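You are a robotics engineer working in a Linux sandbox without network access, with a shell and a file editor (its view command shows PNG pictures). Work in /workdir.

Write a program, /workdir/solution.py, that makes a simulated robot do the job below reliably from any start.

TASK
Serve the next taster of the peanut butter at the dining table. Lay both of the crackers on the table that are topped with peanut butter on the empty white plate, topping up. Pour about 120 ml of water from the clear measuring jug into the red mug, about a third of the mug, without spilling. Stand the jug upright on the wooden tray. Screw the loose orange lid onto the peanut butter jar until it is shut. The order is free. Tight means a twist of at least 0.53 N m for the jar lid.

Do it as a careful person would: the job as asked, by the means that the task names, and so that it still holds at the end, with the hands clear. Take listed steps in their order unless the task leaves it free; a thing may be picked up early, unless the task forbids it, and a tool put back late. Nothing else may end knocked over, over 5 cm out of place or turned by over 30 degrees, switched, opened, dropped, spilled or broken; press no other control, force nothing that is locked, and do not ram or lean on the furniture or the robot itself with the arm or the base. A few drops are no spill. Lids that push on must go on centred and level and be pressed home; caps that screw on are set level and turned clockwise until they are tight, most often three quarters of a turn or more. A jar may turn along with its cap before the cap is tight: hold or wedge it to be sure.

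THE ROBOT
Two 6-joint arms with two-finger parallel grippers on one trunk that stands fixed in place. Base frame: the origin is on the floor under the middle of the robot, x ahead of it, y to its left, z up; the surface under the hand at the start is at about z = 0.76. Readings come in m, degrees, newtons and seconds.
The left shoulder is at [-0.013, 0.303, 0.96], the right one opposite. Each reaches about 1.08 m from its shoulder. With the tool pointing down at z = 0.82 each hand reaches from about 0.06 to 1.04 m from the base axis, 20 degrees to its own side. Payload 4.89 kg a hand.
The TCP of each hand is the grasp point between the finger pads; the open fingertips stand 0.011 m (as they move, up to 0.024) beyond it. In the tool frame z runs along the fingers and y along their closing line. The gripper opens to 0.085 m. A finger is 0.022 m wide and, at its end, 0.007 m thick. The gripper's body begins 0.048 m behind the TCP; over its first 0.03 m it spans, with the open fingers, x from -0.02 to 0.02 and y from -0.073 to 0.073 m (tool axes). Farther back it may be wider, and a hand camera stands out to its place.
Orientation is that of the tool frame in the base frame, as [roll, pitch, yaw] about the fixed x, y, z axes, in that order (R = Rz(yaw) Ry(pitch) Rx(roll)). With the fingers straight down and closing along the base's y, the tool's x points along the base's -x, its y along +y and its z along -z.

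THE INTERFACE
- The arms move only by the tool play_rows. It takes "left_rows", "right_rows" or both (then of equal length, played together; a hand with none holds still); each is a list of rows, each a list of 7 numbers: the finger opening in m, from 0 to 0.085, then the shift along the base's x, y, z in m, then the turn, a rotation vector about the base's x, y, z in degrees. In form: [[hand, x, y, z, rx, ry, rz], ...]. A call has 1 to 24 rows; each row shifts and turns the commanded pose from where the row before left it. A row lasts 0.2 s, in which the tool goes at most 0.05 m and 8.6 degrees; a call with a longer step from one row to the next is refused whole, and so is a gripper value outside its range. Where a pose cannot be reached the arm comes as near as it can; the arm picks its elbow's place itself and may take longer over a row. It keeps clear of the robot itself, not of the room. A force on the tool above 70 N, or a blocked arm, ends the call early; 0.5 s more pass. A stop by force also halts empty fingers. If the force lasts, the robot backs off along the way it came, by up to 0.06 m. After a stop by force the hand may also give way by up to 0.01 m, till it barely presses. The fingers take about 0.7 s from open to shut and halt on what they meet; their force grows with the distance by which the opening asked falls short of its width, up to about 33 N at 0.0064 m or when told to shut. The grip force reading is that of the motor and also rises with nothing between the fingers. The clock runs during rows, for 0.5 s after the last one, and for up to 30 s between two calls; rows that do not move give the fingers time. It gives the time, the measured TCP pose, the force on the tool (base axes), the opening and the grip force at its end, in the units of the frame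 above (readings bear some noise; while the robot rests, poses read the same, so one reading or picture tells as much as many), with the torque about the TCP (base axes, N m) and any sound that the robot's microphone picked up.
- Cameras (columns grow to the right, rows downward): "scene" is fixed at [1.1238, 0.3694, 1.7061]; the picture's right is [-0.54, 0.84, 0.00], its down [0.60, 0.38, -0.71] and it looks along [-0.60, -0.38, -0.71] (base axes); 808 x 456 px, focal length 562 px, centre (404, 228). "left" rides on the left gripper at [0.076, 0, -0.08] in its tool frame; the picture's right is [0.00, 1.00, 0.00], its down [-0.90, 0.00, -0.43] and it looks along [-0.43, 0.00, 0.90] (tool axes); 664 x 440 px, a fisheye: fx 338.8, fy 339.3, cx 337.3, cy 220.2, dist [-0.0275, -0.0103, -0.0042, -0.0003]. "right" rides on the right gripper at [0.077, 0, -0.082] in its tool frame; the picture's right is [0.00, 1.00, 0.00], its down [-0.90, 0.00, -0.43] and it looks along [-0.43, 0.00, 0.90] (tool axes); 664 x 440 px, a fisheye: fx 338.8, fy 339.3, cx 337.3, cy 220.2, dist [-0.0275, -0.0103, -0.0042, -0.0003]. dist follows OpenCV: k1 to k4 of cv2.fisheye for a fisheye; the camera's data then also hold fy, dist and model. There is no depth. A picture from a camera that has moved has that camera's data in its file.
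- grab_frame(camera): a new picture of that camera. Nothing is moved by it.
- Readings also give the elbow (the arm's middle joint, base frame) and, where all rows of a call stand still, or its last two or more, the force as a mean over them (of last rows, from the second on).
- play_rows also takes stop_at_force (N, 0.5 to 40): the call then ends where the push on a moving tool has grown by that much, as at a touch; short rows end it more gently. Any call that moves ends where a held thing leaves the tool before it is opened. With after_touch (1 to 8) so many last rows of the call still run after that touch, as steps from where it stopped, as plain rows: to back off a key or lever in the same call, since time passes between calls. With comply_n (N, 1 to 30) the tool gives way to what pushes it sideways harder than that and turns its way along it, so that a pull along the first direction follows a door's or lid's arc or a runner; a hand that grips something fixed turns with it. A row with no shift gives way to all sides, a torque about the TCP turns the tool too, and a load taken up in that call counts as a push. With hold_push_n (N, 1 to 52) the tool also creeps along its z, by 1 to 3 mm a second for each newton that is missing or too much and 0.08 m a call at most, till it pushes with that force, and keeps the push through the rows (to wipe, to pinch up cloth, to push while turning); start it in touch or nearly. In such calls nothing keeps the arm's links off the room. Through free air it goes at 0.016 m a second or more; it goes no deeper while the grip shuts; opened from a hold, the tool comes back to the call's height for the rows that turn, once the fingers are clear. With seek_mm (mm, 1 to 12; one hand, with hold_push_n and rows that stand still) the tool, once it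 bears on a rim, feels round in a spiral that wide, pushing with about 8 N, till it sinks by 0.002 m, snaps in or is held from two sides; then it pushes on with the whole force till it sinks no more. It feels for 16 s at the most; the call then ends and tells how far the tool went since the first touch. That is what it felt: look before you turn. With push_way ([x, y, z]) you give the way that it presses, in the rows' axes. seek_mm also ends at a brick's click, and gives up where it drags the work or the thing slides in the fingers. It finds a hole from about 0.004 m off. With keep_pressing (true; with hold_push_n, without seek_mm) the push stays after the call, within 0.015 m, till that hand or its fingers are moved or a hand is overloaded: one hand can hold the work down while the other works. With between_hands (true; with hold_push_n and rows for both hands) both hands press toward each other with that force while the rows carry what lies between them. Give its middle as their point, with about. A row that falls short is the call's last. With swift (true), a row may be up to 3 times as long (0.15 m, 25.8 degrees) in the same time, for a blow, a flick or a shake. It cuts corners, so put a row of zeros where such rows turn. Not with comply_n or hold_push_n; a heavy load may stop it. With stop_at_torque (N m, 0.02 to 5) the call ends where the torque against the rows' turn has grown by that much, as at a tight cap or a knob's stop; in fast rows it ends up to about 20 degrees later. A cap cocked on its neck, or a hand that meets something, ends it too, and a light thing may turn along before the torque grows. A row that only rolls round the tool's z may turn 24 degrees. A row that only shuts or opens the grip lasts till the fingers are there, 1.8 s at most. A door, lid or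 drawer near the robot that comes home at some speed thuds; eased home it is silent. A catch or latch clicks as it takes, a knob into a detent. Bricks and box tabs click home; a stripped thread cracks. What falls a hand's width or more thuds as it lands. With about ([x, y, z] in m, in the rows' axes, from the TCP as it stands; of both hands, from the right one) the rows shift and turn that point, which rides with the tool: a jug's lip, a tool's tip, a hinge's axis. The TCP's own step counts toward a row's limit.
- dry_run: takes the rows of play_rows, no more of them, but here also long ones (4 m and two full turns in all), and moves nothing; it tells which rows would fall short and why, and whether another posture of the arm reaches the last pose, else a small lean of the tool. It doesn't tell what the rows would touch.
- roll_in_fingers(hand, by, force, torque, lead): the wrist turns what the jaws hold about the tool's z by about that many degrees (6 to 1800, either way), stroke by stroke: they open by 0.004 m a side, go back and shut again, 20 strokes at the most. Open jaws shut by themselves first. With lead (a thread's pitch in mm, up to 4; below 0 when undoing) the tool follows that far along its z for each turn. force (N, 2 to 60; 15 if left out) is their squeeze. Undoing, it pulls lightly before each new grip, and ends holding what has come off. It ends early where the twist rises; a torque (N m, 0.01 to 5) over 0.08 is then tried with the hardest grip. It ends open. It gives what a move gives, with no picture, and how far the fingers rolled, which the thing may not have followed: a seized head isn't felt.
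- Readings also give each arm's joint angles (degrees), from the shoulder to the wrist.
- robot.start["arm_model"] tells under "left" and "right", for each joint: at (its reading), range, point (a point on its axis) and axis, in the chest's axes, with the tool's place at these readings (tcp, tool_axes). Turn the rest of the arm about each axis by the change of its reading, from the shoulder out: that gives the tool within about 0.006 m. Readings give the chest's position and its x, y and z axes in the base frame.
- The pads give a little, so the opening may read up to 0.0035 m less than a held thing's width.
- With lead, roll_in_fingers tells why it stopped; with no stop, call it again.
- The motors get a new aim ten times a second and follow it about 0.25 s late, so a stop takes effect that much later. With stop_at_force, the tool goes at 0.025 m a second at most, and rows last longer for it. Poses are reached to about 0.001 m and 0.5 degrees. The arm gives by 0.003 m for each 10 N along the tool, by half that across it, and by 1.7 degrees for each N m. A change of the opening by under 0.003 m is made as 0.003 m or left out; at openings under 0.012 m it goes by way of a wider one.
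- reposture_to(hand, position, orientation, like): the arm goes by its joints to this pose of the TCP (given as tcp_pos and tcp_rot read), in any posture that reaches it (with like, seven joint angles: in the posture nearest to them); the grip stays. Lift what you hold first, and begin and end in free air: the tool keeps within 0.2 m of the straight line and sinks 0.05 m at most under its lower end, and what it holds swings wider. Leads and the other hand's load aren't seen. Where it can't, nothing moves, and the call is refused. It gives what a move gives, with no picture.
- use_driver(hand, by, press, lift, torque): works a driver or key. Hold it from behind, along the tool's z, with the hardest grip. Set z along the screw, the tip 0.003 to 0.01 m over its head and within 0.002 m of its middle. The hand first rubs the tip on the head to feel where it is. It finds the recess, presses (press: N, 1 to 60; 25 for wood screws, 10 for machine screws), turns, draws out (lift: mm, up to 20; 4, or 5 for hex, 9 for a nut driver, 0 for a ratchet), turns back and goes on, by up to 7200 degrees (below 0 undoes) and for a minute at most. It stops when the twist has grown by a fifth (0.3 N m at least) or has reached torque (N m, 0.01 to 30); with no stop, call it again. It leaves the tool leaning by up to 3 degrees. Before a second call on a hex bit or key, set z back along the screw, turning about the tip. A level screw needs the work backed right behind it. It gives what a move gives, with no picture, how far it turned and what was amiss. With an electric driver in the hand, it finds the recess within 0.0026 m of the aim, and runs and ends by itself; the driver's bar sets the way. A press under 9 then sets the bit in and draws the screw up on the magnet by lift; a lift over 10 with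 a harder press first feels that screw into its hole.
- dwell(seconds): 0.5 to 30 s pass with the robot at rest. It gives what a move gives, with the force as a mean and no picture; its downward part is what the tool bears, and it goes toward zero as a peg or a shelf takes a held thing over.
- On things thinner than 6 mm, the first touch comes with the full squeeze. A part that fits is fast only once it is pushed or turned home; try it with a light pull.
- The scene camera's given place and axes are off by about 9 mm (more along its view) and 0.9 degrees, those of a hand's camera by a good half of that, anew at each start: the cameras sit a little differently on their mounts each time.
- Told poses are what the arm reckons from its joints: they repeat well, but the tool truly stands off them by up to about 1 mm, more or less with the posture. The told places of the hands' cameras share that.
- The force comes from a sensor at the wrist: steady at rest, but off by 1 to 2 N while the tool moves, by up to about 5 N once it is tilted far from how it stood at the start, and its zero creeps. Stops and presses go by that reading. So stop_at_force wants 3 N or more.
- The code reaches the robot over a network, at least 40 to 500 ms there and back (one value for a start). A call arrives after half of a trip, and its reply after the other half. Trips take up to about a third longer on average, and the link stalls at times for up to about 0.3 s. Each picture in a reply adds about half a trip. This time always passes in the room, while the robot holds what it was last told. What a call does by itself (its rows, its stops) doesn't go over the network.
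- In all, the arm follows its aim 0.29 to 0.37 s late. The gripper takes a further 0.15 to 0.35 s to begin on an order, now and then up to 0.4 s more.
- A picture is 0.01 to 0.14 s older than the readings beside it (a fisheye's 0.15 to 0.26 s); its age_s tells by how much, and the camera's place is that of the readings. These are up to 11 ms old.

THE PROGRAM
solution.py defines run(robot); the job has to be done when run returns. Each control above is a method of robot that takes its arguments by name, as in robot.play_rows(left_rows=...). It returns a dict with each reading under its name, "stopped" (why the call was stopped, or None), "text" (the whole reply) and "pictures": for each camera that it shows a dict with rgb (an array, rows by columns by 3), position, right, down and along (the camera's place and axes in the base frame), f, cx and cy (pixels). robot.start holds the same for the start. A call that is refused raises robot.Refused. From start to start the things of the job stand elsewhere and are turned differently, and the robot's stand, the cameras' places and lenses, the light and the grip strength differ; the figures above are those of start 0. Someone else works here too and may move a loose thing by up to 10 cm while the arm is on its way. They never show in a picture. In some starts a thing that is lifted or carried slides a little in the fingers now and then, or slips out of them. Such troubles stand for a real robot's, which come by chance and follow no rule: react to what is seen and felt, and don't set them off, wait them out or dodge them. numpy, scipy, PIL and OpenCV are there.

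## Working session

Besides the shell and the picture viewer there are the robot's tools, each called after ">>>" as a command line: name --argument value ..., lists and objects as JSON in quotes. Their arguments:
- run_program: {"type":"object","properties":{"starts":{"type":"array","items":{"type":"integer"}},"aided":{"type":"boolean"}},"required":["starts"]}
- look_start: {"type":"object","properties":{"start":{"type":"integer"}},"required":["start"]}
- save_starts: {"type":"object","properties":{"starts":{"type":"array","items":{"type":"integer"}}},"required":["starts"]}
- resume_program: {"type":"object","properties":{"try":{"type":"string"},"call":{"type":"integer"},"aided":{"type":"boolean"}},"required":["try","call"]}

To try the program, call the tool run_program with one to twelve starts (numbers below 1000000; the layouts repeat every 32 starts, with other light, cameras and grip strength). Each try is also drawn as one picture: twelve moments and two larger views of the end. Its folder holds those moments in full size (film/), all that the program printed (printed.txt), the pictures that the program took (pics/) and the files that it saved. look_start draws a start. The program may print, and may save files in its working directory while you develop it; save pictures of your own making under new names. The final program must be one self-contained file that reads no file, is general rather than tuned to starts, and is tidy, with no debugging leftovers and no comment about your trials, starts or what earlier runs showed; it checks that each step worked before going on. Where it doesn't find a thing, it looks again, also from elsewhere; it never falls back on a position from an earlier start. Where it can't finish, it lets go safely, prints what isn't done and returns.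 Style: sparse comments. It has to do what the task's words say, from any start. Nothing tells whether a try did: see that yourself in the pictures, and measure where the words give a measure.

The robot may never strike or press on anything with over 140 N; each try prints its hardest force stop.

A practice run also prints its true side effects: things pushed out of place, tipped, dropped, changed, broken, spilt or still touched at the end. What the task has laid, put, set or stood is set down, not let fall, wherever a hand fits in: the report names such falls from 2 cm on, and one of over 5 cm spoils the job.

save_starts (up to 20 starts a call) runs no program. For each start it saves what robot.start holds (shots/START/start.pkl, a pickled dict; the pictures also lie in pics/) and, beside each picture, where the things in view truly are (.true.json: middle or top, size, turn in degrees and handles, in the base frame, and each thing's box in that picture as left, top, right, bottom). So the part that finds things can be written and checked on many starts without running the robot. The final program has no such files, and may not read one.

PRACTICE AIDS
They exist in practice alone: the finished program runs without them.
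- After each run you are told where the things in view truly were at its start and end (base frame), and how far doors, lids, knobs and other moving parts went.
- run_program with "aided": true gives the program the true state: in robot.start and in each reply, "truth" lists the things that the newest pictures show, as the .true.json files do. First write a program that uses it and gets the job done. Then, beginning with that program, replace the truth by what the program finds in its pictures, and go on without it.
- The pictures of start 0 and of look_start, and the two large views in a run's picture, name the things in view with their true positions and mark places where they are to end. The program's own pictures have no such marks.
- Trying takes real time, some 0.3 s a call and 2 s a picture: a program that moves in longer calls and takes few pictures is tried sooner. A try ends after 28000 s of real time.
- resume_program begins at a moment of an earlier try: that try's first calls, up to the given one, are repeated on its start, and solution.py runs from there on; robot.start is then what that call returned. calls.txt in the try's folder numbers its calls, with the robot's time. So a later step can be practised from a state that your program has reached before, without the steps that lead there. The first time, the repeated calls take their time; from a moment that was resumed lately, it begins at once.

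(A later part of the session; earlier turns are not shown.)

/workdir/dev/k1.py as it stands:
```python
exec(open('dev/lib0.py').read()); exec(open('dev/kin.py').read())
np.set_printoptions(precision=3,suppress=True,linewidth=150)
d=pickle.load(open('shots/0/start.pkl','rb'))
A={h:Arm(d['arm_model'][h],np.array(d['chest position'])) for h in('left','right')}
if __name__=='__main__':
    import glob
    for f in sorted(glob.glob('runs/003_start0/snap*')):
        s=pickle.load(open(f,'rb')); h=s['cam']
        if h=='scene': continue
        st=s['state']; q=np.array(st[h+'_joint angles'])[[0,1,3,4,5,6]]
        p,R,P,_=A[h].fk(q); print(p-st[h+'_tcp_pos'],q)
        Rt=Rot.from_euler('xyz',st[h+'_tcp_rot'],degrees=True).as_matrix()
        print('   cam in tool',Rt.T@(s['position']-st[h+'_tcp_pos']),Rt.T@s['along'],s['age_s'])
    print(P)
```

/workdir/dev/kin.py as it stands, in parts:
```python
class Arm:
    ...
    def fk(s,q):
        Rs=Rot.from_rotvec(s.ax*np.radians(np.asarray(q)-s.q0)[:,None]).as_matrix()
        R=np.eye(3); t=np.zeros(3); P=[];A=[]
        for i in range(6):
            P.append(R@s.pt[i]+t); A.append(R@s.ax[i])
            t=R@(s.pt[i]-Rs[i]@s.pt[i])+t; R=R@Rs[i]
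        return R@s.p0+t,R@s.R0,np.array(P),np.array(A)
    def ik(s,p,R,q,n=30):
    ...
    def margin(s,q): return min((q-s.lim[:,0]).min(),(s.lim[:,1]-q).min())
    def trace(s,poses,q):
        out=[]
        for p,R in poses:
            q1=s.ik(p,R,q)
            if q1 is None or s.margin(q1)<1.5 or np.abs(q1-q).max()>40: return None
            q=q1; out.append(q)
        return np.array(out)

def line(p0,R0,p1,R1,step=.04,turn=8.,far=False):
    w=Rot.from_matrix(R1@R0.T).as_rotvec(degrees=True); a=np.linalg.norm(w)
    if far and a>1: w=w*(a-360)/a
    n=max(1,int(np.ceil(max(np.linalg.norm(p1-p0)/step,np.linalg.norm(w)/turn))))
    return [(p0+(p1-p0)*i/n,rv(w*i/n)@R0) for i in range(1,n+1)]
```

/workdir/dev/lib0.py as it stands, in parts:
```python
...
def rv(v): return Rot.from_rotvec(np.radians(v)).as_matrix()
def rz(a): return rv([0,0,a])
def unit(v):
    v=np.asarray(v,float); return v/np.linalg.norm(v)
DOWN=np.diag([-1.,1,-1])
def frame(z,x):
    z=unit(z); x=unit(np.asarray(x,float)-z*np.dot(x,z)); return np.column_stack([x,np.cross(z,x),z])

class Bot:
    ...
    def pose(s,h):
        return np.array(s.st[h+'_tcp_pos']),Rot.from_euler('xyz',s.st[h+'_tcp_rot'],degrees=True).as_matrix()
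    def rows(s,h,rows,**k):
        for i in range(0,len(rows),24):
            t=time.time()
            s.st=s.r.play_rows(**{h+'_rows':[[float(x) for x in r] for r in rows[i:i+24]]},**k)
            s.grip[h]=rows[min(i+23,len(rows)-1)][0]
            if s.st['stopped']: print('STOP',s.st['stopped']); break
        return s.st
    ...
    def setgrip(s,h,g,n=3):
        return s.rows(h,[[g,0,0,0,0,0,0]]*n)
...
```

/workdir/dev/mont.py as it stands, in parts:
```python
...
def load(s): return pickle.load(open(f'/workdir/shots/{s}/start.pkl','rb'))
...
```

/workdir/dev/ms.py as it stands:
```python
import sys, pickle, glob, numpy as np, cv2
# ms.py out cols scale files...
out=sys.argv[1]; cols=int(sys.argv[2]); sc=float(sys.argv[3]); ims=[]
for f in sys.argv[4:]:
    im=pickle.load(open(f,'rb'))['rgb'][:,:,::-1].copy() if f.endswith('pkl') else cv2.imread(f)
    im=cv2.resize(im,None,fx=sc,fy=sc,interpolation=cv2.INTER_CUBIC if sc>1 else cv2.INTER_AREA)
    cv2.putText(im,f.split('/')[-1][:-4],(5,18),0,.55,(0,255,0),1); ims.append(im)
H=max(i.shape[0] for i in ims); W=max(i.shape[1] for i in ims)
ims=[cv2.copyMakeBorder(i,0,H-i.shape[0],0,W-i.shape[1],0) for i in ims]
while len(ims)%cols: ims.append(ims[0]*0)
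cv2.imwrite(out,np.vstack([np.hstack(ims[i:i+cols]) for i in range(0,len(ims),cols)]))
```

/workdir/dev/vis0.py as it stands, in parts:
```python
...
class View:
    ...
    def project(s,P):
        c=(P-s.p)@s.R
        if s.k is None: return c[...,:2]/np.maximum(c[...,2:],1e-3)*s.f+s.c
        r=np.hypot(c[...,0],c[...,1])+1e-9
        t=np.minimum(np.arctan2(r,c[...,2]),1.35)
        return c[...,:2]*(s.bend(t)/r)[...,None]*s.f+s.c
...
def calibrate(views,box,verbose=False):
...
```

View /workdir/out/a.png

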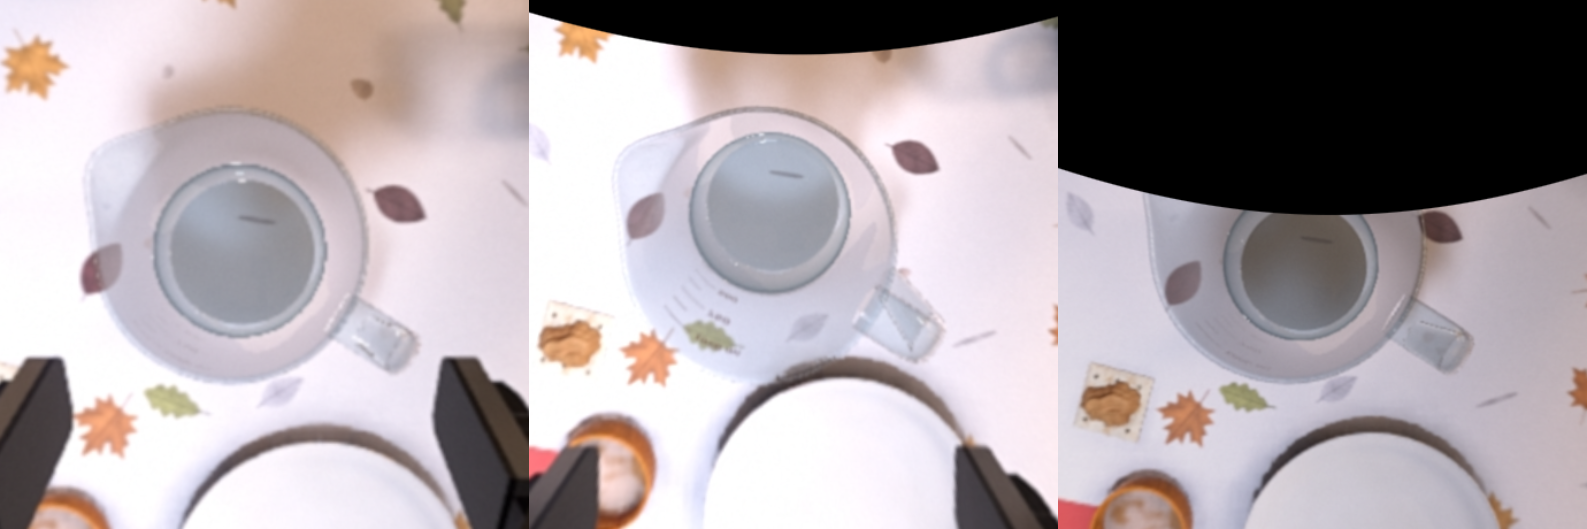

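```bash
cd /workdir; cat > dev/lib1.py <<'EOF'
np.set_printoptions(precision=4,suppress=True,linewidth=170)
def hv(a): return np.array([np.cos(np.radians(a)),np.sin(np.radians(a)),0.])
Z=np.array([0,0,1.])
class Bot2(Bot):
    def __init__(s,robot):
        super().__init__(robot)
        m=robot.start.get('arm_model') or MODEL
        s.arm={h:Arm(m[h],np.array([0,0,.96])) for h in('left','right')}
        s.cache={}
    def q(s,h): return np.array(s.st[h+'_joint angles'])[[0,1,3,4,5,6]]
    def follow(s,h,poses,g=None,hold=0,**k):
        p0,R0=s.pose(h); rows=[]; g=s.grip[h] if g is None else g
        for p,R in poses:
            rows.append([g,*(p-p0),*Rot.from_matrix(R@R0.T).as_rotvec(degrees=True)]); p0,R0=p,R
        rows+=[[g,0,0,0,0,0,0]]*hold
        r=s.rows(h,rows,**k)
        for key in r:
            if 'reach' in key: print('REACH',key,r[key])
        return r
    def move(s,h,p=None,R=None,step=.04,turn=8,g=None,hold=0,**k):
        p0,R0=s.pose(h); p=p0 if p is None else np.asarray(p,float); R=R0 if R is None else R
        for far in(False,True):
            poses=line(p0,R0,p,R,step,turn,far)
            if s.arm[h].trace(poses,s.q(h)) is not None: break
        else:
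            print('NO PATH',h,p); raise RuntimeError('no path')
        return s.follow(h,poses,g,hold,**k)
    def jmove(s,h,q1,hold=0,step=.04,turn=8):
        q0=s.q(h); a=s.arm[h]; n=2
        while True:
            poses=[a.fk(q0+(q1-q0)*i/n)[:2] for i in range(n+1)]
            if all(np.linalg.norm(b[0]-c[0])<step and Rot.from_matrix(b[1]@c[1].T).magnitude()<np.radians(turn) for b,c in zip(poses,poses[1:])): break
            n+=2
        return s.follow(h,poses[1:],hold=hold)
    def snap(s,c,tag='',wait=True):
        if wait: s.st=s.r.dwell(seconds=.5)
        return super().snap(c,tag)
    def tr(s,*names):
        return [(t['name'],t['centre'],t.get('yaw'),t.get('tilt')) for t in s.st.get('truth',[]) if t['name'] in names]
    def show(s,h,tag=''):
        st=s.st; print(f"{tag:12s} t={st['clock']} p={st[h+'_tcp_pos']} F={st.get(h+'_mean force',st[h+'_force'])} M={st[h+'_moment']} w={st[h+'_grip_width']} gf={st[h+'_grasp_force']}",[ (k,v) for k,v in st.items() if not k.startswith(('left_','right_','chest','left joints','right joints')) and k not in('text','clock','truth','pictures') and v])
    def campose(s,target,dist,along,x):
        along=unit(along); R=frame(along,x)@frame([-.43,0,.9],[1,0,0]).T
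        return np.asarray(target)-along*dist-R@np.array([.076,0,-.08]),R
EOF
python3 - <<'EOF'
import pickle
d=pickle.load(open('/workdir/shots/0/start.pkl','rb'))
open('/workdir/dev/lib1.py','a').write('MODEL='+repr(d['arm_model'])+'\n')
EOF
cat > dev/e2.py <<'EOF'
def run(robot):
    b=Bot2(robot)
    b.move('left',[.45,.3,1.15])
    for i,(p,a) in enumerate([([.62,-.35,1.05],0),([.62,-.3,1.0],90),([.6,-.35,.98],-90),([.55,-.3,1.05],160)]):
        b.move('right',p,rz(a)@DOWN); b.snap('right',f'cal{i}')
    b.move('right',[.55,-.35,1.05],DOWN)
    # crackers
    plate=np.array([.62,-.08,.76])
    for c,yaw,dx in(([.564,-.432],-31,.035),([.503,-.284],-15,-.035)):
        R=rz(yaw)@DOWN
        b.move('right',[*c,.86],R,g=.072); b.move('right',[*c,.785],hold=2); b.show('right','above')
        b.move('right',[*c,.765],step=.003,stop_at_force=4); b.show('right','touch')
        p,_=b.pose('right')
        b.move('right',p+[0,0,.0045],hold=2); b.show('right','up')
        for g in(.058,.054,.051,.048):
            b.setgrip('right',g,4); b.show('right',f'g{g}')
        b.snap('right','gripped')
        p,_=b.pose('right')
        b.move('right',p+[0,0,.035],step=.015,hold=2); b.show('right','lifted'); b.snap('right','lifted'); print(b.tr('topped cracker'))
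        b.move('right',[plate[0]+dx,plate[1],p[2]+.035],DOWN,step=.03,hold=2)
        b.move('right',[plate[0]+dx,plate[1],p[2]-.002],step=.004,stop_at_force=3); b.show('right','onplate'); print(b.tr('topped cracker'))
        b.setgrip('right',.064,4)
        p,_=b.pose('right'); b.move('right',p+[0,0,.08]); b.snap('right','placed'); b.show('right','done');print(b.tr('topped cracker'))
    # jug side views
    ax=np.array([.404,-.119,.83])-.0135*hv(58)
    b.move('right',[.55,-.25,1.0],g=.085)
    for az,d in((148,.24),):
        p,R=b.campose(ax,d,hv(az)*.85-Z*.5,Z)
        print(p); b.move('right',p+[0,0,.1],R); b.move('right',p,R); b.snap('right','side')
        b.move('right',p+[0,0,.12],R)
    b.move('right',[.55,-.35,1.1],DOWN)
EOF
cat dev/lib0.py dev/kin.py dev/lib1.py dev/e2.py > solution.py
python3 - <<'EOF'
import os; os.chdir('/workdir')
exec(open('dev/k1.py').read().split("if __name__")[0]); exec(open('dev/lib1.py').read())
ax=np.array([.404,-.119,.83])-.0135*hv(58)
for x in (Z,-Z):
  p,R=Bot2.campose(None,ax,.24,hv(148)*.85-Z*.5,x); print(p,R[:,2])
  q=A['right'].ik(np.array([.55,-.25,1.0]),DOWN,A['right'].q0)
  for far in (0,1):
    t=A['right'].trace(line(np.array([.55,-.25,1.0]),DOWN,p+[0,0,.1],R,far=far)+line(p+[0,0,.1],R,p,R),q); print(None if t is None else (t[-1],A['right'].fk(t[-1])[2]))
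EOF
```

```text
[ 0.5102 -0.2013  0.8691] [-0.8449  0.528  -0.0859]
(array([-3.7839, 50.5514, 77.3449, 43.4842, 61.8937,  2.6377]), array([[ 0.06  , -0.4201,  0.9601],
       [ 0.0691, -0.2824,  0.9601],
       [ 0.3879, -0.4347,  1.2302],
       [ 0.6966, -0.4552,  0.9894],
       [ 0.705 , -0.3285,  0.9894],
       [ 0.6303, -0.2764,  0.8813]]))
None
[ 0.4809 -0.183   0.9279] [-0.4742  0.2963 -0.8291]
(array([   3.3398,   15.743 ,  103.6559,   90.5799,   71.1256, -149.552 ]), array([[ 0.06  , -0.4201,  0.9601],
       [ 0.052 , -0.2823,  0.9601],
       [ 0.1747, -0.4064,  1.3692],
       [ 0.5156, -0.3865,  1.1767],
       [ 0.5082, -0.2597,  1.1768],
       [ 0.5483, -0.225 ,  1.0457]]))
None
```

```bash
cd /workdir; sed -i 's/hv(az)\*.85-Z\*.5,Z)/hv(az)*.95-Z*.25,-Z)/' dev/e2.py; cat dev/lib0.py dev/kin.py dev/lib1.py dev/e2.py > solution.py
```

```text
(no output)
```

>>> run_program --starts '[0]' --aided true

```text
start 0: the program ran to its end; ended at 104 s after 60 calls; force stops 0; side effects: none; picture: runs/004_start0/film.png
truly, at the start (base frame, m): topped cracker middle [0.564, -0.432, 0.762], turned -31.0 degrees; snack plate middle [0.62, -0.08, 0.77], turned -180.0 degrees; topped cracker middle [0.503, -0.284, 0.762], turned 75.0 degrees; measuring jug middle [0.404, -0.119, 0.832], turned 58.0 degrees; mug middle [0.263, 0.11, 0.807], turned -115.0 degrees; wooden tray middle [0.335, 0.376, 0.791], turned -95.0 degrees; peanut butter jar middle [0.778, -0.453, 0.808], turned 126.0 degrees; mini pumpkin middle [0.39, -0.728, 0.957], turned -160.0 degrees; pine cone middle [0.629, -0.709, 0.943], turned -160.0 degrees; silk flower bunch middle [0.374, -0.855, 1.049], turned 180.0 degrees; pepper shaker cap middle [0.603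, -0.682, 0.864], turned -180.0 degrees; frozen button middle [0.443, -0.674, 0.837], slid to -0.0 (shut 0.0, open 0.002); painted pumpkin middle [0.592, -0.818, 0.983], turned 180.0 degrees; reheat button middle [0.443, -0.674, 0.813], slid to -0.0 (shut 0.0, open 0.002); salt shaker cap middle [0.663, -0.682, 0.864], turned -180.0 degrees; brew button middle [0.82, -0.662, 1.02], slid to -0.0 (shut 0.0, open 0.002)
truly, at the end (base frame, m): topped cracker middle [0.655, -0.079, 0.768], turned 0.0 degrees; snack plate middle [0.62, -0.08, 0.77], turned -180.0 degrees; topped cracker middle [0.585, -0.08, 0.768], turned 90.0 degrees; measuring jug middle [0.404, -0.119, 0.832], turned 58.0 degrees; mug middle [0.263, 0.11, 0.807], turned -115.0 degrees; wooden tray middle [0.335, 0.376, 0.791], turned -95.0 degrees; peanut butter jar middle [0.778, -0.453, 0.808], turned 126.0 degrees; jar lid middle [0.599, -0.256, 0.77], turned -180.0 degrees; tasting card middle [0.67, -0.318, 0.76], its own corners [[0.766, -0.271, 0.76], [0.597, -0.24, 0.76], [0.574, -0.364, 0.76], [0.743, -0.395, 0.76]], 100% lying open; pine cone middle [0.629, -0.709, 0.943], turned -160.0 degrees; pepper shaker cap middle [0.603, -0.682, 0.864], turned -180.0 degrees; salt shaker cap middle [0.663, -0.682, 0.864], turned -180.0 degrees; brew button middle [0.82, -0.662, 1.02], slid to -0.0 (shut 0.0, open 0.002); peanut butter dollop middle [0.585, -0.081, 0.775]; mug middle [0.685, 0.255, 0.807], turned 150.0 degrees; frozen button middle [0.443, -0.674, 0.837], slid to -0.0 (shut 0.0, open 0.002)
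truly, parts that move: frozen button slides from 0 (shut) to 2 (open) mm: -0 at the start, -0 to -0 on the way, -0 at the end; reheat button slides from 0 (shut) to 2 (open) mm: -0 at the start, -0 to -0 on the way, -0 at the end; brew button slides from 0 (shut) to 2 (open) mm: -0 at the start, -0 to -0 on the way, -0 at the end; cancel button slides from 0 (shut) to 2 (open) mm: -0 at the start, -0 to -0 on the way, -0 at the end; browning dial turns from 0 (shut) to 250 (open) degrees: 100 at the start, 100 to 100 on the way, 100 at the end
, [0.503, -0.284, 0.762], 75.0, 0)]
above        t=64.4 p=[0.503, -0.2843, 0.7853] F=[0.92, -0.15, 0.44] M=[0.06, 0.1, -0.01] w=0.0722 gf=0.1 []
STOP stopped in row 6 (right hand): the force on the tool changed by as much as was asked; the commanded pose now lies on the row's line, as far along as the tool got
touch        t=66.1 p=[0.5031, -0.2842, 0.7757] F=[0.3, -0.3, 1.7] M=[0.05, -0.01, 0.01] w=0.0725 gf=0.0 [('stopped', "stopped in row 6 (right hand): the force on the tool changed by as much as was asked; the commanded pose now lies on the row's line, as far along as the tool got"), ('stopped in row 6 (right hand)', "the force on the tool changed by as much as was asked; the commanded pose now lies on the row's line, as far along as the tool got")]
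up           t=67.5 p=[0.5032, -0.284, 0.7799] F=[-0.24, 0.05, 0.7] M=[-0.03, -0.08, -0.01] w=0.0722 gf=0.1 []
g0.058       t=69.4 p=[0.5032, -0.284, 0.7799] F=[-0.17, 0.05, 0.67] M=[-0.01, -0.03, -0.01] w=0.0585 gf=0.1 []
g0.054       t=71.5 p=[0.5032, -0.284, 0.7803] F=[-0.12, -0.04, 1.7] M=[0.02, 0.05, -0.01] w=0.0544 gf=0.0 []
g0.051       t=73.0 p=[0.5029, -0.284, 0.7805] F=[0.07, -0.5, 2.28] M=[0.01, -0.02, -0.02] w=0.0533 gf=9.8 []
g0.048       t=74.9 p=[0.5029, -0.284, 0.7806] F=[0.05, -0.64, 1.03] M=[0.1, 0.0, -0.02] w=0.0533 gf=18.5 []
lifted       t=78.0 p=[0.5025, -0.284, 0.8152] F=[-0.04, -0.17, 0.4] M=[0.02, 0.0, 0.0] w=0.0533 gf=18.3 []
[('topped cracker', [0.655, -0.079, 0.768], 0.0, 0), ('topped cracker', [0.503, -0.284, 0.797], 75.0, 0)]
STOP stopped in row 10 (right hand): the force on the tool changed by as much as was asked; the commanded pose now lies on the row's line, as far along as the tool got
onplate      t=84.7 p=[0.5851, -0.0799, 0.787] F=[-0.3, -0.1, 0.5] M=[0.05, -0.08, 0.03] w=0.0533 gf=18.5 [('stopped', "stopped in row 10 (right hand): the force on the tool changed by as much as was asked; the commanded pose now lies on the row's line, as far along as the tool got"), ('stopped in row 10 (right hand)', "the force on the tool changed by as much as was asked; the commanded pose now lies on the row's line, as far along as the tool got")]
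[('topped cracker', [0.655, -0.079, 0.768], 0.0, 0), ('topped cracker', [0.585, -0.08, 0.768], 90.0, 0)]
done         t=88.8 p=[0.5854, -0.0799, 0.8666] F=[0.17, -0.47, 0.75] M=[0.06, 0.0, -0.02] w=0.064 gf=0.0 []
[('topped cracker', [0.655, -0.079, 0.768], 0.0, 0), ('topped cracker', [0.585, -0.08, 0.768], 90.0, 0)]
[ 0.5002 -0.1951  0.8973]
```

```bash
cd /workdir; sed -i "s/for k,v in st.items() if not k.startswith((/for k,v in st.items() if not k.startswith(('stopped',/; s/print('STOP',s.st\['stopped'\])/print('STOP',s.st['stopped'][:90])/" dev/lib1.py dev/lib0.py; head -12 runs/004_start0/printed.txt | cut -c1-130; cat > dev/c1.py <<'EOF'
exec(open('dev/k1.py').read().split("if __name__")[0]); exec(open('dev/vis0.py').read())
import glob
S=[pickle.load(open(f,'rb')) for f in sorted(glob.glob('runs/004_start0/snap*'))]
for fs in (.99,1,1.01):
    V=[View(s) for s in S[:4]]
    for v in V: v.f=v.f*fs
    fr=calibrate(V,(.3,.95,-.65,.1),True)
EOF
python3 dev/c1.py; python3 dev/ms.py out/a.png 2 1.2 runs/004_start0/snap_0[2579]* runs/004_start0/snap_1[01]*
```

```text
above        t=34.7 p=[0.5641, -0.4323, 0.7856] F=[0.35, -0.3, 0.24] M=[0.04, -0.01, 0.0] w=0.0725 gf=0.0 []
STOP stopped in row 6 (right hand): the force on the tool changed by as much as was asked; the commanded pose now lies on the row'
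touch        t=36.5 p=[0.5642, -0.4322, 0.7755] F=[0.0, -0.6, 1.9] M=[0.1, 0.03, 0.0] w=0.0725 gf=0.3 [('stopped', "stopped in row
up           t=37.8 p=[0.5642, -0.4322, 0.7797] F=[0.45, -0.56, 0.67] M=[0.06, 0.09, -0.02] w=0.0725 gf=0.1 []
g0.058       t=39.8 p=[0.5642, -0.4322, 0.7797] F=[0.56, -0.51, 0.62] M=[0.08, 0.06, -0.02] w=0.0585 gf=0.0 []
g0.054       t=41.5 p=[0.5641, -0.4322, 0.7802] F=[0.15, -0.63, 1.59] M=[0.14, 0.03, 0.01] w=0.0544 gf=0.4 []
g0.051       t=43.5 p=[0.564, -0.4322, 0.7806] F=[0.35, -0.68, 2.22] M=[0.05, 0.09, -0.02] w=0.0529 gf=7.2 []
g0.048       t=45.4 p=[0.564, -0.4321, 0.7807] F=[0.4, -0.51, 3.1] M=[0.11, 0.11, 0.01] w=0.0529 gf=18.3 []
lifted       t=48.4 p=[0.5639, -0.4321, 0.8148] F=[-0.01, -0.2, 0.55] M=[0.04, 0.01, -0.01] w=0.0529 gf=18.1 []
[('topped cracker', [0.564, -0.432, 0.796], -31.0, 0), ('topped cracker', [0.503, -0.284, 0.762], 75.0, 0)]
STOP stopped in row 10 (right hand): the force on the tool changed by as much as was asked; the commanded pose now lies on the row
onplate      t=56.1 p=[0.6555, -0.0797, 0.7868] F=[-0.1, -0.5, 1.7] M=[0.06, -0.02, 0.02] w=0.0529 gf=18.3 [('stopped', "stopped i
433 pairs, median 0.337 inl 0.7 [ 3.74 -3.73 -6.96 -0.08  0.38  0.13] [0.085 0.072 0.195 0.01  0.025 0.048]
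419 pairs, median 0.251 inl 0.74 [ 3.86 -3.7  -7.14 -0.08  0.36  0.13] [0.085 0.075 0.2   0.01  0.025 0.048]
423 pairs, median 0.262 inl 0.71 [  3.49  -3.52 -10.73  -0.04   0.45   0.03] [0.083 0.065 0.18  0.01  0.025 0.045]
422 pairs, median 0.2 inl 0.76 [  3.58  -3.44 -10.83  -0.03   0.41   0.1 ] [0.085 0.065 0.195 0.01  0.025 0.045]
415 pairs, median 0.321 inl 0.73 [  3.28  -3.32 -14.25   0.03   0.49  -0.  ] [0.095 0.077 0.205 0.01  0.028 0.048]
414 pairs, median 0.288 inl 0.76 [  3.32  -3.31 -14.43   0.02   0.46   0.07] [0.1   0.08  0.228 0.013 0.028 0.052]
```

View /workdir/out/a.png

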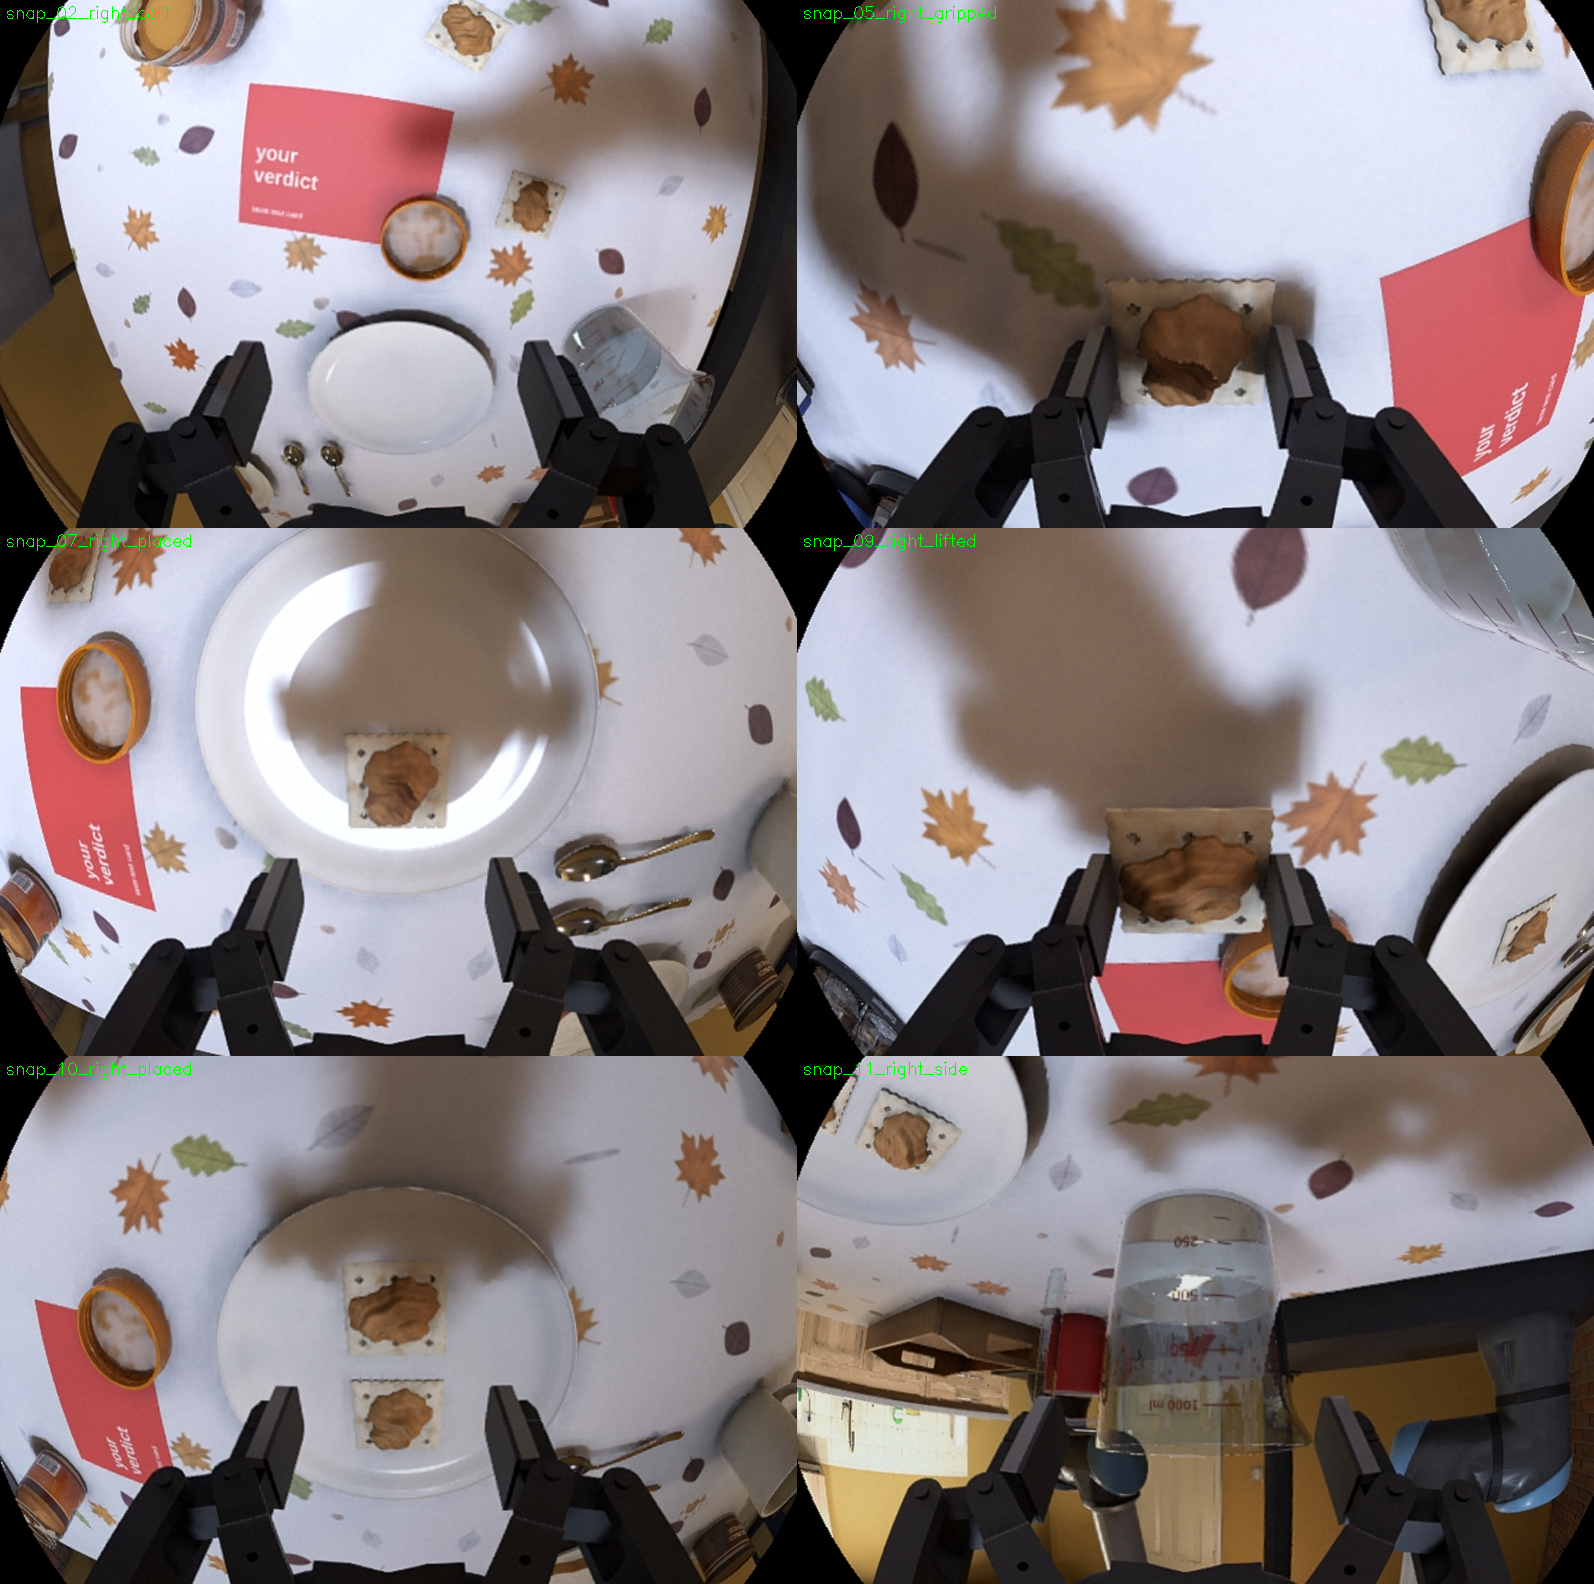

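```bash
cd /workdir; cat > dev/c2.py <<'EOF'
exec(open('dev/k1.py').read().split("if __name__")[0]); exec(open('dev/vis0.py').read()); exec(open('dev/lib1.py').read())
import glob
S=[pickle.load(open(f,'rb')) for f in sorted(glob.glob('runs/004_start0/snap*'))]
fr=calibrate([View(s) for s in S[:4]],(.3,.95,-.65,.1))
v=View(S[10],fr)
ax=np.array([.404,-.119,.76])-.0135*hv(58)
res=.00022
U,W=np.meshgrid(np.arange(-.09,.12,res),np.arange(.16,-.02,-res))
P=ax+U[...,None]*hv(58)+W[...,None]*Z
im=cv2.remap(v.rgb,v.project(P).astype(np.float32),None,cv2.INTER_CUBIC)[:,:,::-1].copy()
for u in np.arange(-.08,.12,.02):
    x=int((u+.09)/res); cv2.line(im,(x,0),(x,12),(0,255,0)); cv2.putText(im,f'{u*1000:.0f}',(x-10,25),0,.45,(0,255,0))
    for w in np.arange(0,.16,.02): cv2.circle(im,(x,int((.16-w)/res)),1,(0,255,0),-1)
for w in np.arange(0,.16,.02): cv2.putText(im,f'{w*1000:.0f}',(2,int((.16-w)/res)+4),0,.45,(0,255,0))
a=np.linspace(0,360,90)
for r,z in((.06,.145),(.047,0),(.05,.06)):
    C=np.array([ax+r*hv(t)+z*Z for t in a]); d=C-v.p; n=hv(148)
    Q=v.p+d*(((ax-v.p)@n)/(d@n))[:,None]-ax
    for q in Q: cv2.circle(im,(int((q@hv(58)+.09)/res),int((.16-q[2])/res)),1,(255,0,0),-1)
cv2.imwrite('out/a.png',im); print(v.p)
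EOF
python3 dev/c2.py
```

```text
[ 0.6031 -0.2635  0.8906]
```

View /workdir/out/a.png

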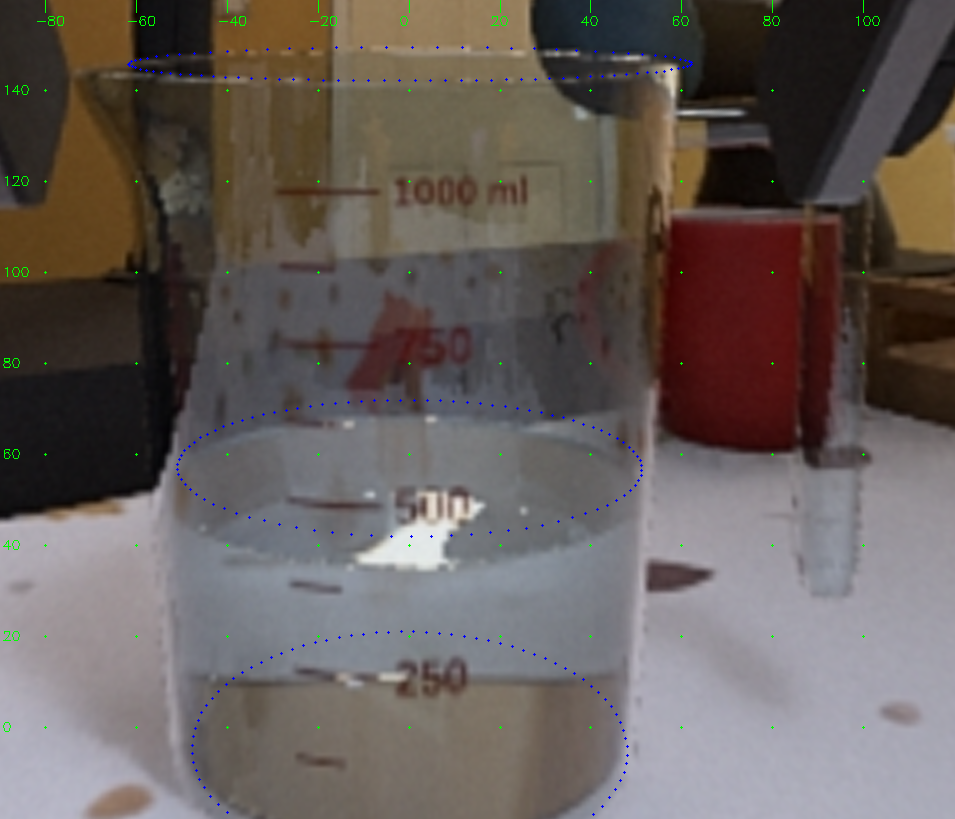

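```bash
cd /workdir
cat > dev/e3.py <<'EOF'
def run(robot):
    b=Bot2(robot); L='left'
    def weigh(tag,sec=2):
        b.st=robot.dwell(seconds=sec); b.show(L,tag)
    hd=58; ax=np.array([.404,-.119,.76])-.0135*hv(hd); mug=np.array([.263,.11,.76])-.019*hv(-115)
    for i in range(3): weigh('empty0')
    b.move('right',[.6,-.4,1.1])
    G=ax+.0785*hv(hd)+.125*Z
    R=frame(-Z,hv(hd+90))
    b.move(L,G+.1*Z,R,g=.07)
    for i in range(3): weigh('empty1')
    b.move(L,G,step=.02,hold=2); weigh('at')
    b.setgrip(L,.05,3); b.setgrip(L,.0,4); b.show(L,'grip'); b.snap(L,'grip'); print(b.tr('measuring jug'))
    b.move(L,G+.03*Z,step=.006)
    for i in range(3): weigh('lifted')
    b.snap(L,'lift'); print(b.tr('measuring jug'))
    # jug frame relative to the tool: x = spout direction
    Rj=rz(hd+180); lip=ax+Rj@[.073,0,.145]
    Rtj=Rj.T@R; off=Rj.T@(G-lip)
    def tool(lipw,az,th):
        J=rz(az)@rv([0,th,0]); return lipw+J@off,J@Rtj
    az=100
    def at(th):
        k=np.clip(th/48,0,1)
        return tool(mug-hv(az)*(.015+.065*(1-k))+Z*(.175-.055*k),az,th)
    p,Rr=at(0)
    b.move(L,[*((G[:2]+p[:2])/2+[.03,-.05]),p[2]],step=.015); b.move(L,p,Rr,step=.015,turn=5)
    for i in range(2): weigh('pre')
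    pc,Rc=b.campose(mug+.08*Z,.2,hv(az+75)*.6-Z,-hv(az+75)) 
    b.move('right',pc+.0*Z+[.08,-.1,.05],Rc); b.move('right',pc,Rc)
    b.snap('right','t0'); print(b.tr('measuring jug'))
    def tilt(a,c,rate):
        n=int(np.ceil(abs(c-a)/rate)); b.follow(L,[at(a+(c-a)*i/n) for i in range(1,n+1)])
    tilt(0,42,3)
    for i in range(3): weigh('42')
    b.snap('right','t42'); print(b.tr('measuring jug'))
    th=42
    for t in(46,48,50,52,54,56,58):
        tilt(th,t,1); th=t
        for i in range(3): weigh(str(t),1)
        b.snap('right',f't{t}',False)
    print(b.tr('measuring jug'))
    tilt(th,42,2)
    for i in range(3): weigh('42')
    tilt(42,0,3)
    for i in range(3): weigh('post')
    b.snap('right','end'); print(b.tr('measuring jug','mug'))
EOF
cat dev/lib0.py dev/kin.py dev/lib1.py dev/e3.py > solution.py
cat > dev/fake.py <<'EOF'
# kinematics-only stand-in for the robot
import sys,os; os.chdir('/workdir')
src=open('solution.py').read(); exec(src)
class Fake:
    class Refused(Exception): pass
    def __init__(s,n=0):
        s.start=pickle.load(open(f'shots/{n}/start.pkl','rb')); s.st=dict(s.start)
        s.arm={h:Arm(s.start['arm_model'][h],np.array([0,0,.96])) for h in('left','right')}; s.qq={h:s.arm[h].q0.copy() for h in s.arm}
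    def play_rows(s,**k):
        for h in s.arm:
            if h+'_rows' not in k: continue
            p,R=s.arm[h].fk(s.qq[h])[:2]
            for r in k[h+'_rows']:
                p=p+r[1:4]; R=rv(r[4:])@R; q=s.arm[h].ik(p,R,s.qq[h])
                assert q is not None and s.arm[h].margin(q)>0,(h,p,q,s.qq[h]); s.qq[h]=q
            s.st[h+'_tcp_pos']=list(p.round(4)); s.st[h+'_tcp_rot']=list(Rot.from_matrix(R).as_euler('xyz',degrees=True)); s.st[h+'_joint angles']=list(np.insert(q,2,0))
            if '-v' in sys.argv: print(h,p.round(3),q.round(0),'w1',s.arm[h].fk(q)[2][3].round(2))
        return dict(s.st)
    def dwell(s,seconds): return dict(s.st)
Bot2.snap=lambda *a,**k:None; Bot2.show=lambda *a,**k:None
run(Fake())
EOF
python3 dev/fake.py -v | grep -v '^\[\]'
```

```text
right [ 0.6 -0.4  1.1] [-12.   5.  92.  96.  90. -12.] w1 [ 0.48 -0.5   1.34]
left [ 0.438 -0.064  0.985] [ 39.  18.  92. 110.  90.   7.] w1 [0.44 0.1  1.23]
left [ 0.438 -0.064  0.885] [ 39.  24. 100. 124.  90.   7.] w1 [0.44 0.1  1.13]
left [ 0.438 -0.064  0.885] [ 39.  24. 100. 124.  90.   7.] w1 [0.44 0.1  1.13]
left [ 0.438 -0.064  0.885] [ 39.  24. 100. 124.  90.   7.] w1 [0.44 0.1  1.13]
left [ 0.438 -0.064  0.915] [ 39.  22.  98. 120.  90.   7.] w1 [0.44 0.1  1.16]
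left [ 0.405 -0.132  0.915] [ 46.  27.  91. 118.  90.  14.] w1 [0.43 0.03 1.16]
left [ 0.325 -0.105  0.915] [  50.   19.  102.  121.   90. -100.] w1 [0.36 0.05 1.16]
left [ 0.311 -0.101  0.915] [  51.   18.  104.  122.   90. -119.] w1 [0.35 0.06 1.16]
right [0.371 0.026 0.989] [  39.   10.  101.  107.   86. -136.] w1 [ 0.4  -0.14  1.24]
right [0.291 0.126 0.939] [  52.   19.   98.  114.   85. -123.] w1 [ 0.35 -0.03  1.19]
left [ 0.297 -0.02   0.973] [  31.   -5.  141.  166.   60. -131.] w1 [0.26 0.29 1.1 ]
left [ 0.295 -0.008  0.977] [  27.   -7.  144.  170.   55. -132.] w1 [0.25 0.32 1.09]
left [ 0.294 -0.002  0.979] [  25.   -7.  146.  172.   53. -133.] w1 [0.24 0.33 1.09]
left [0.293 0.001 0.983] [  24.   -8.  147.  173.   51. -134.] w1 [0.24 0.33 1.08]
left [0.293 0.005 0.987] [  22.   -9.  149.  175.   48. -134.] w1 [0.23 0.34 1.08]
left [0.292 0.009 0.991] [  21.   -9.  150.  176.   46. -135.] w1 [0.23 0.35 1.08]
left [0.291 0.013 0.994] [  19.   -9.  151.  178.   44. -135.] w1 [0.22 0.36 1.07]
left [0.29  0.017 0.998] [  17.  -10.  152.  179.   41. -136.] w1 [0.22 0.36 1.07]
left [ 0.297 -0.02   0.973] [  31.   -5.  141.  166.   60. -131.] w1 [0.26 0.29 1.1 ]
left [ 0.311 -0.101  0.915] [  51.   18.  104.  122.   90. -119.] w1 [0.35 0.06 1.16]
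```

```bash
cd /workdir; sed -i 's/az=100/az=82/; s/pc,Rc=b.campose(mug+.08\*Z,.2,hv(az+75)\*.6-Z,-hv(az+75))/pc,Rc=b.campose(mug+.09*Z,.3,hv(172)*.75-.65*Z,-hv(172))/; s/pc+.0\*Z+\[.08,-.1,.05\]/pc+[.15,-.15,.08]/' dev/e3.py; cat dev/lib0.py dev/kin.py dev/lib1.py dev/e3.py > solution.py; python3 dev/fake.py -v | grep -v '^\[\]' | sed -n '7,19p'
```

```text
left [ 0.369 -0.133  0.915] [ 49.  24.  95. 119.  90.  17.] w1 [0.4  0.03 1.16]
left [ 0.271 -0.11   0.915] [ 55.  17. 105. 122.  90. -94.] w1 [0.32 0.05 1.16]
left [ 0.239 -0.102  0.915] [  57.   15.  109.  123.   90. -131.] w1 [0.29 0.05 1.16]
right [ 0.545 -0.04   1.084] [  21.   26.   64.   69.   79. -153.] w1 [ 0.6  -0.21  1.34]
right [0.395 0.11  1.004] [  39.   25.   78.   87.   73. -136.] w1 [ 0.5  -0.06  1.25]
left [ 0.25  -0.02   0.973] [  30.   -9.  140.  150.   52. -151.] w1 [0.26 0.3  1.12]
left [ 0.252 -0.009  0.977] [  26.  -11.  143.  150.   47. -155.] w1 [0.25 0.32 1.11]
left [ 0.253 -0.003  0.979] [  24.  -12.  144.  150.   44. -157.] w1 [0.24 0.33 1.11]
left [0.253 0.001 0.983] [  22.  -13.  145.  149.   42. -158.] w1 [0.24 0.34 1.11]
left [0.254 0.004 0.987] [  21.  -14.  146.  148.   40. -160.] w1 [0.24 0.35 1.11]
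left [0.254 0.008 0.991] [  19.  -14.  147.  147.   37. -162.] w1 [0.23 0.35 1.11]
left [0.255 0.012 0.994] [  17.  -15.  148.  145.   35. -164.] w1 [0.23 0.36 1.11]
left [0.255 0.016 0.998] [  15.  -16.  148.  143.   33. -166.] w1 [0.22 0.37 1.11]
```

>>> run_program --starts '[0]' --aided true

```text
start 0: the program ran to its end; ended at 146 s after 80 calls; force stops 0; side effects: water jug is still touched; picture: runs/005_start0/film.png
truly, at the start (base frame, m): topped cracker middle [0.564, -0.432, 0.762], turned -31.0 degrees; snack plate middle [0.62, -0.08, 0.77], turned -180.0 degrees; topped cracker middle [0.503, -0.284, 0.762], turned 75.0 degrees; measuring jug middle [0.404, -0.119, 0.832], turned 58.0 degrees; mug middle [0.263, 0.11, 0.807], turned -115.0 degrees; wooden tray middle [0.335, 0.376, 0.791], turned -95.0 degrees; peanut butter jar middle [0.778, -0.453, 0.808], turned 126.0 degrees; mini pumpkin middle [0.39, -0.728, 0.957], turned -160.0 degrees; pine cone middle [0.629, -0.709, 0.943], turned -160.0 degrees; silk flower bunch middle [0.374, -0.855, 1.049], turned 180.0 degrees; pepper shaker cap middle [0.603, -0.682, 0.864], turned -180.0 degrees; frozen button middle [0.443, -0.674, 0.837], slid to -0.0 (shut 0.0, open 0.002); painted pumpkin middle [0.592, -0.818, 0.983], turned 180.0 degrees; reheat button middle [0.443, -0.674, 0.813], slid to -0.0 (shut 0.0, open 0.002); salt shaker cap middle [0.663, -0.682, 0.864], turned -180.0 degrees; brew button middle [0.82, -0.662, 1.02], slid to -0.0 (shut 0.0, open 0.002)
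truly, at the end (base frame, m): topped cracker middle [0.564, -0.432, 0.762], turned -31.0 degrees; snack plate middle [0.62, -0.08, 0.77], turned -180.0 degrees; topped cracker middle [0.503, -0.284, 0.762], turned 75.0 degrees; measuring jug middle [0.244, -0.041, 0.85], turned -104.0 degrees; mug middle [0.263, 0.11, 0.807], turned -115.0 degrees; wooden tray middle [0.335, 0.376, 0.791], turned -95.0 degrees; peanut butter jar middle [0.778, -0.453, 0.808], turned 126.0 degrees; peanut butter dollop middle [0.502, -0.285, 0.768]; mug middle [0.685, 0.255, 0.807], turned 150.0 degrees; teaspoon middle [0.705, 0.085, 0.767], turned -85.0 degrees; jar lid middle [0.599, -0.256, 0.77], turned -180.0 degrees; teaspoon middle [0.762, 0.09, 0.767], turned -92.0 degrees
truly, parts that move: frozen button slides from 0 (shut) to 2 (open) mm: -0 at the start, -0 to -0 on the way, -0 at the end; reheat button slides from 0 (shut) to 2 (open) mm: -0 at the start, -0 to -0 on the way, -0 at the end; brew button slides from 0 (shut) to 2 (open) mm: -0 at the start, -0 to -0 on the way, -0 at the end
[1.21, -1.1, -4.77] M=[0.18, 0.19, -0.2] w=0.0485 gf=31.1 []
50           t=96.0 p=[0.2524, 0.001, 0.9835] F=[1.21, -1.1, -4.76] M=[0.14, 0.17, -0.17] w=0.0485 gf=31.0 []
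50           t=97.7 p=[0.2524, 0.001, 0.9835] F=[1.22, -1.13, -4.7] M=[0.18, 0.19, -0.2] w=0.0485 gf=31.7 []
52           t=100.6 p=[0.2547, 0.0047, 0.9872] F=[0.9, -0.92, -4.92] M=[0.14, 0.15, -0.17] w=0.0485 gf=30.7 []
52           t=102.2 p=[0.2547, 0.0047, 0.9872] F=[0.89, -0.96, -4.96] M=[0.14, 0.14, -0.15] w=0.0485 gf=31.0 []
52           t=103.8 p=[0.2547, 0.0047, 0.9872] F=[0.89, -0.9, -4.94] M=[0.19, 0.14, -0.16] w=0.0485 gf=31.0 []
54           t=106.7 p=[0.2535, 0.0084, 0.9905] F=[0.92, -0.78, -4.59] M=[0.2, 0.16, -0.19] w=0.0485 gf=30.9 []
54           t=108.3 p=[0.2535, 0.0084, 0.9905] F=[0.92, -0.79, -4.51] M=[0.13, 0.13, -0.13] w=0.0485 gf=31.9 []
54           t=110.0 p=[0.2535, 0.0084, 0.9905] F=[0.95, -0.76, -4.39] M=[0.16, 0.15, -0.17] w=0.0485 gf=31.2 []
56           t=112.9 p=[0.2552, 0.0116, 0.9953] F=[1.0, -1.01, -4.43] M=[0.08, 0.17, -0.19] w=0.0485 gf=31.8 []
56           t=114.5 p=[0.2549, 0.0115, 0.9956] F=[1.05, -1.0, -4.33] M=[0.19, 0.17, -0.21] w=0.0485 gf=31.6 []
56           t=116.1 p=[0.2549, 0.0115, 0.9956] F=[1.04, -0.95, -4.25] M=[0.14, 0.16, -0.19] w=0.0485 gf=31.4 []
58           t=119.3 p=[0.2553, 0.0166, 0.9972] F=[1.08, -0.9, -3.75] M=[0.19, 0.14, -0.17] w=0.0481 gf=30.6 []
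58           t=120.9 p=[0.2553, 0.0166, 0.9973] F=[1.09, -0.92, -3.63] M=[0.22, 0.17, -0.23] w=0.0481 gf=30.6 []
58           t=122.5 p=[0.2553, 0.0166, 0.9973] F=[1.13, -0.92, -3.55] M=[0.18, 0.15, -0.18] w=0.0481 gf=30.2 []
[('measuring jug', [0.251, -0.004, 0.913], -103.0, 61)]
42           t=127.7 p=[0.2512, -0.0211, 0.9729] F=[1.18, -0.4, -3.09] M=[0.14, 0.19, -0.14] w=0.0477 gf=28.1 []
42           t=130.3 p=[0.2512, -0.0211, 0.9729] F=[1.15, -0.38, -3.09] M=[0.1, 0.18, -0.13] w=0.0477 gf=28.1 []
42           t=132.9 p=[0.2512, -0.0211, 0.9729] F=[1.18, -0.38, -3.13] M=[0.15, 0.15, -0.12] w=0.0477 gf=27.8 []
post         t=139.2 p=[0.2382, -0.102, 0.9154] F=[-0.14, 0.31, -3.87] M=[-0.37, 0.05, 0.0] w=0.0477 gf=28.2 []
post         t=141.8 p=[0.2382, -0.102, 0.9154] F=[-0.1, 0.27, -3.83] M=[-0.37, 0.08, 0.0] w=0.0477 gf=28.9 []
post         t=144.4 p=[0.2382, -0.102, 0.9153] F=[-0.05, 0.35, -3.83] M=[-0.36, 0.1, -0.01] w=0.0477 gf=27.6 []
[('measuring jug', [0.244, -0.041, 0.85], -104.0, 2), ('mug', [0.263, 0.11, 0.807], -115.0, 0), ('mug', [0.685, 0.255, 0.807], 150.0, 0)]
```

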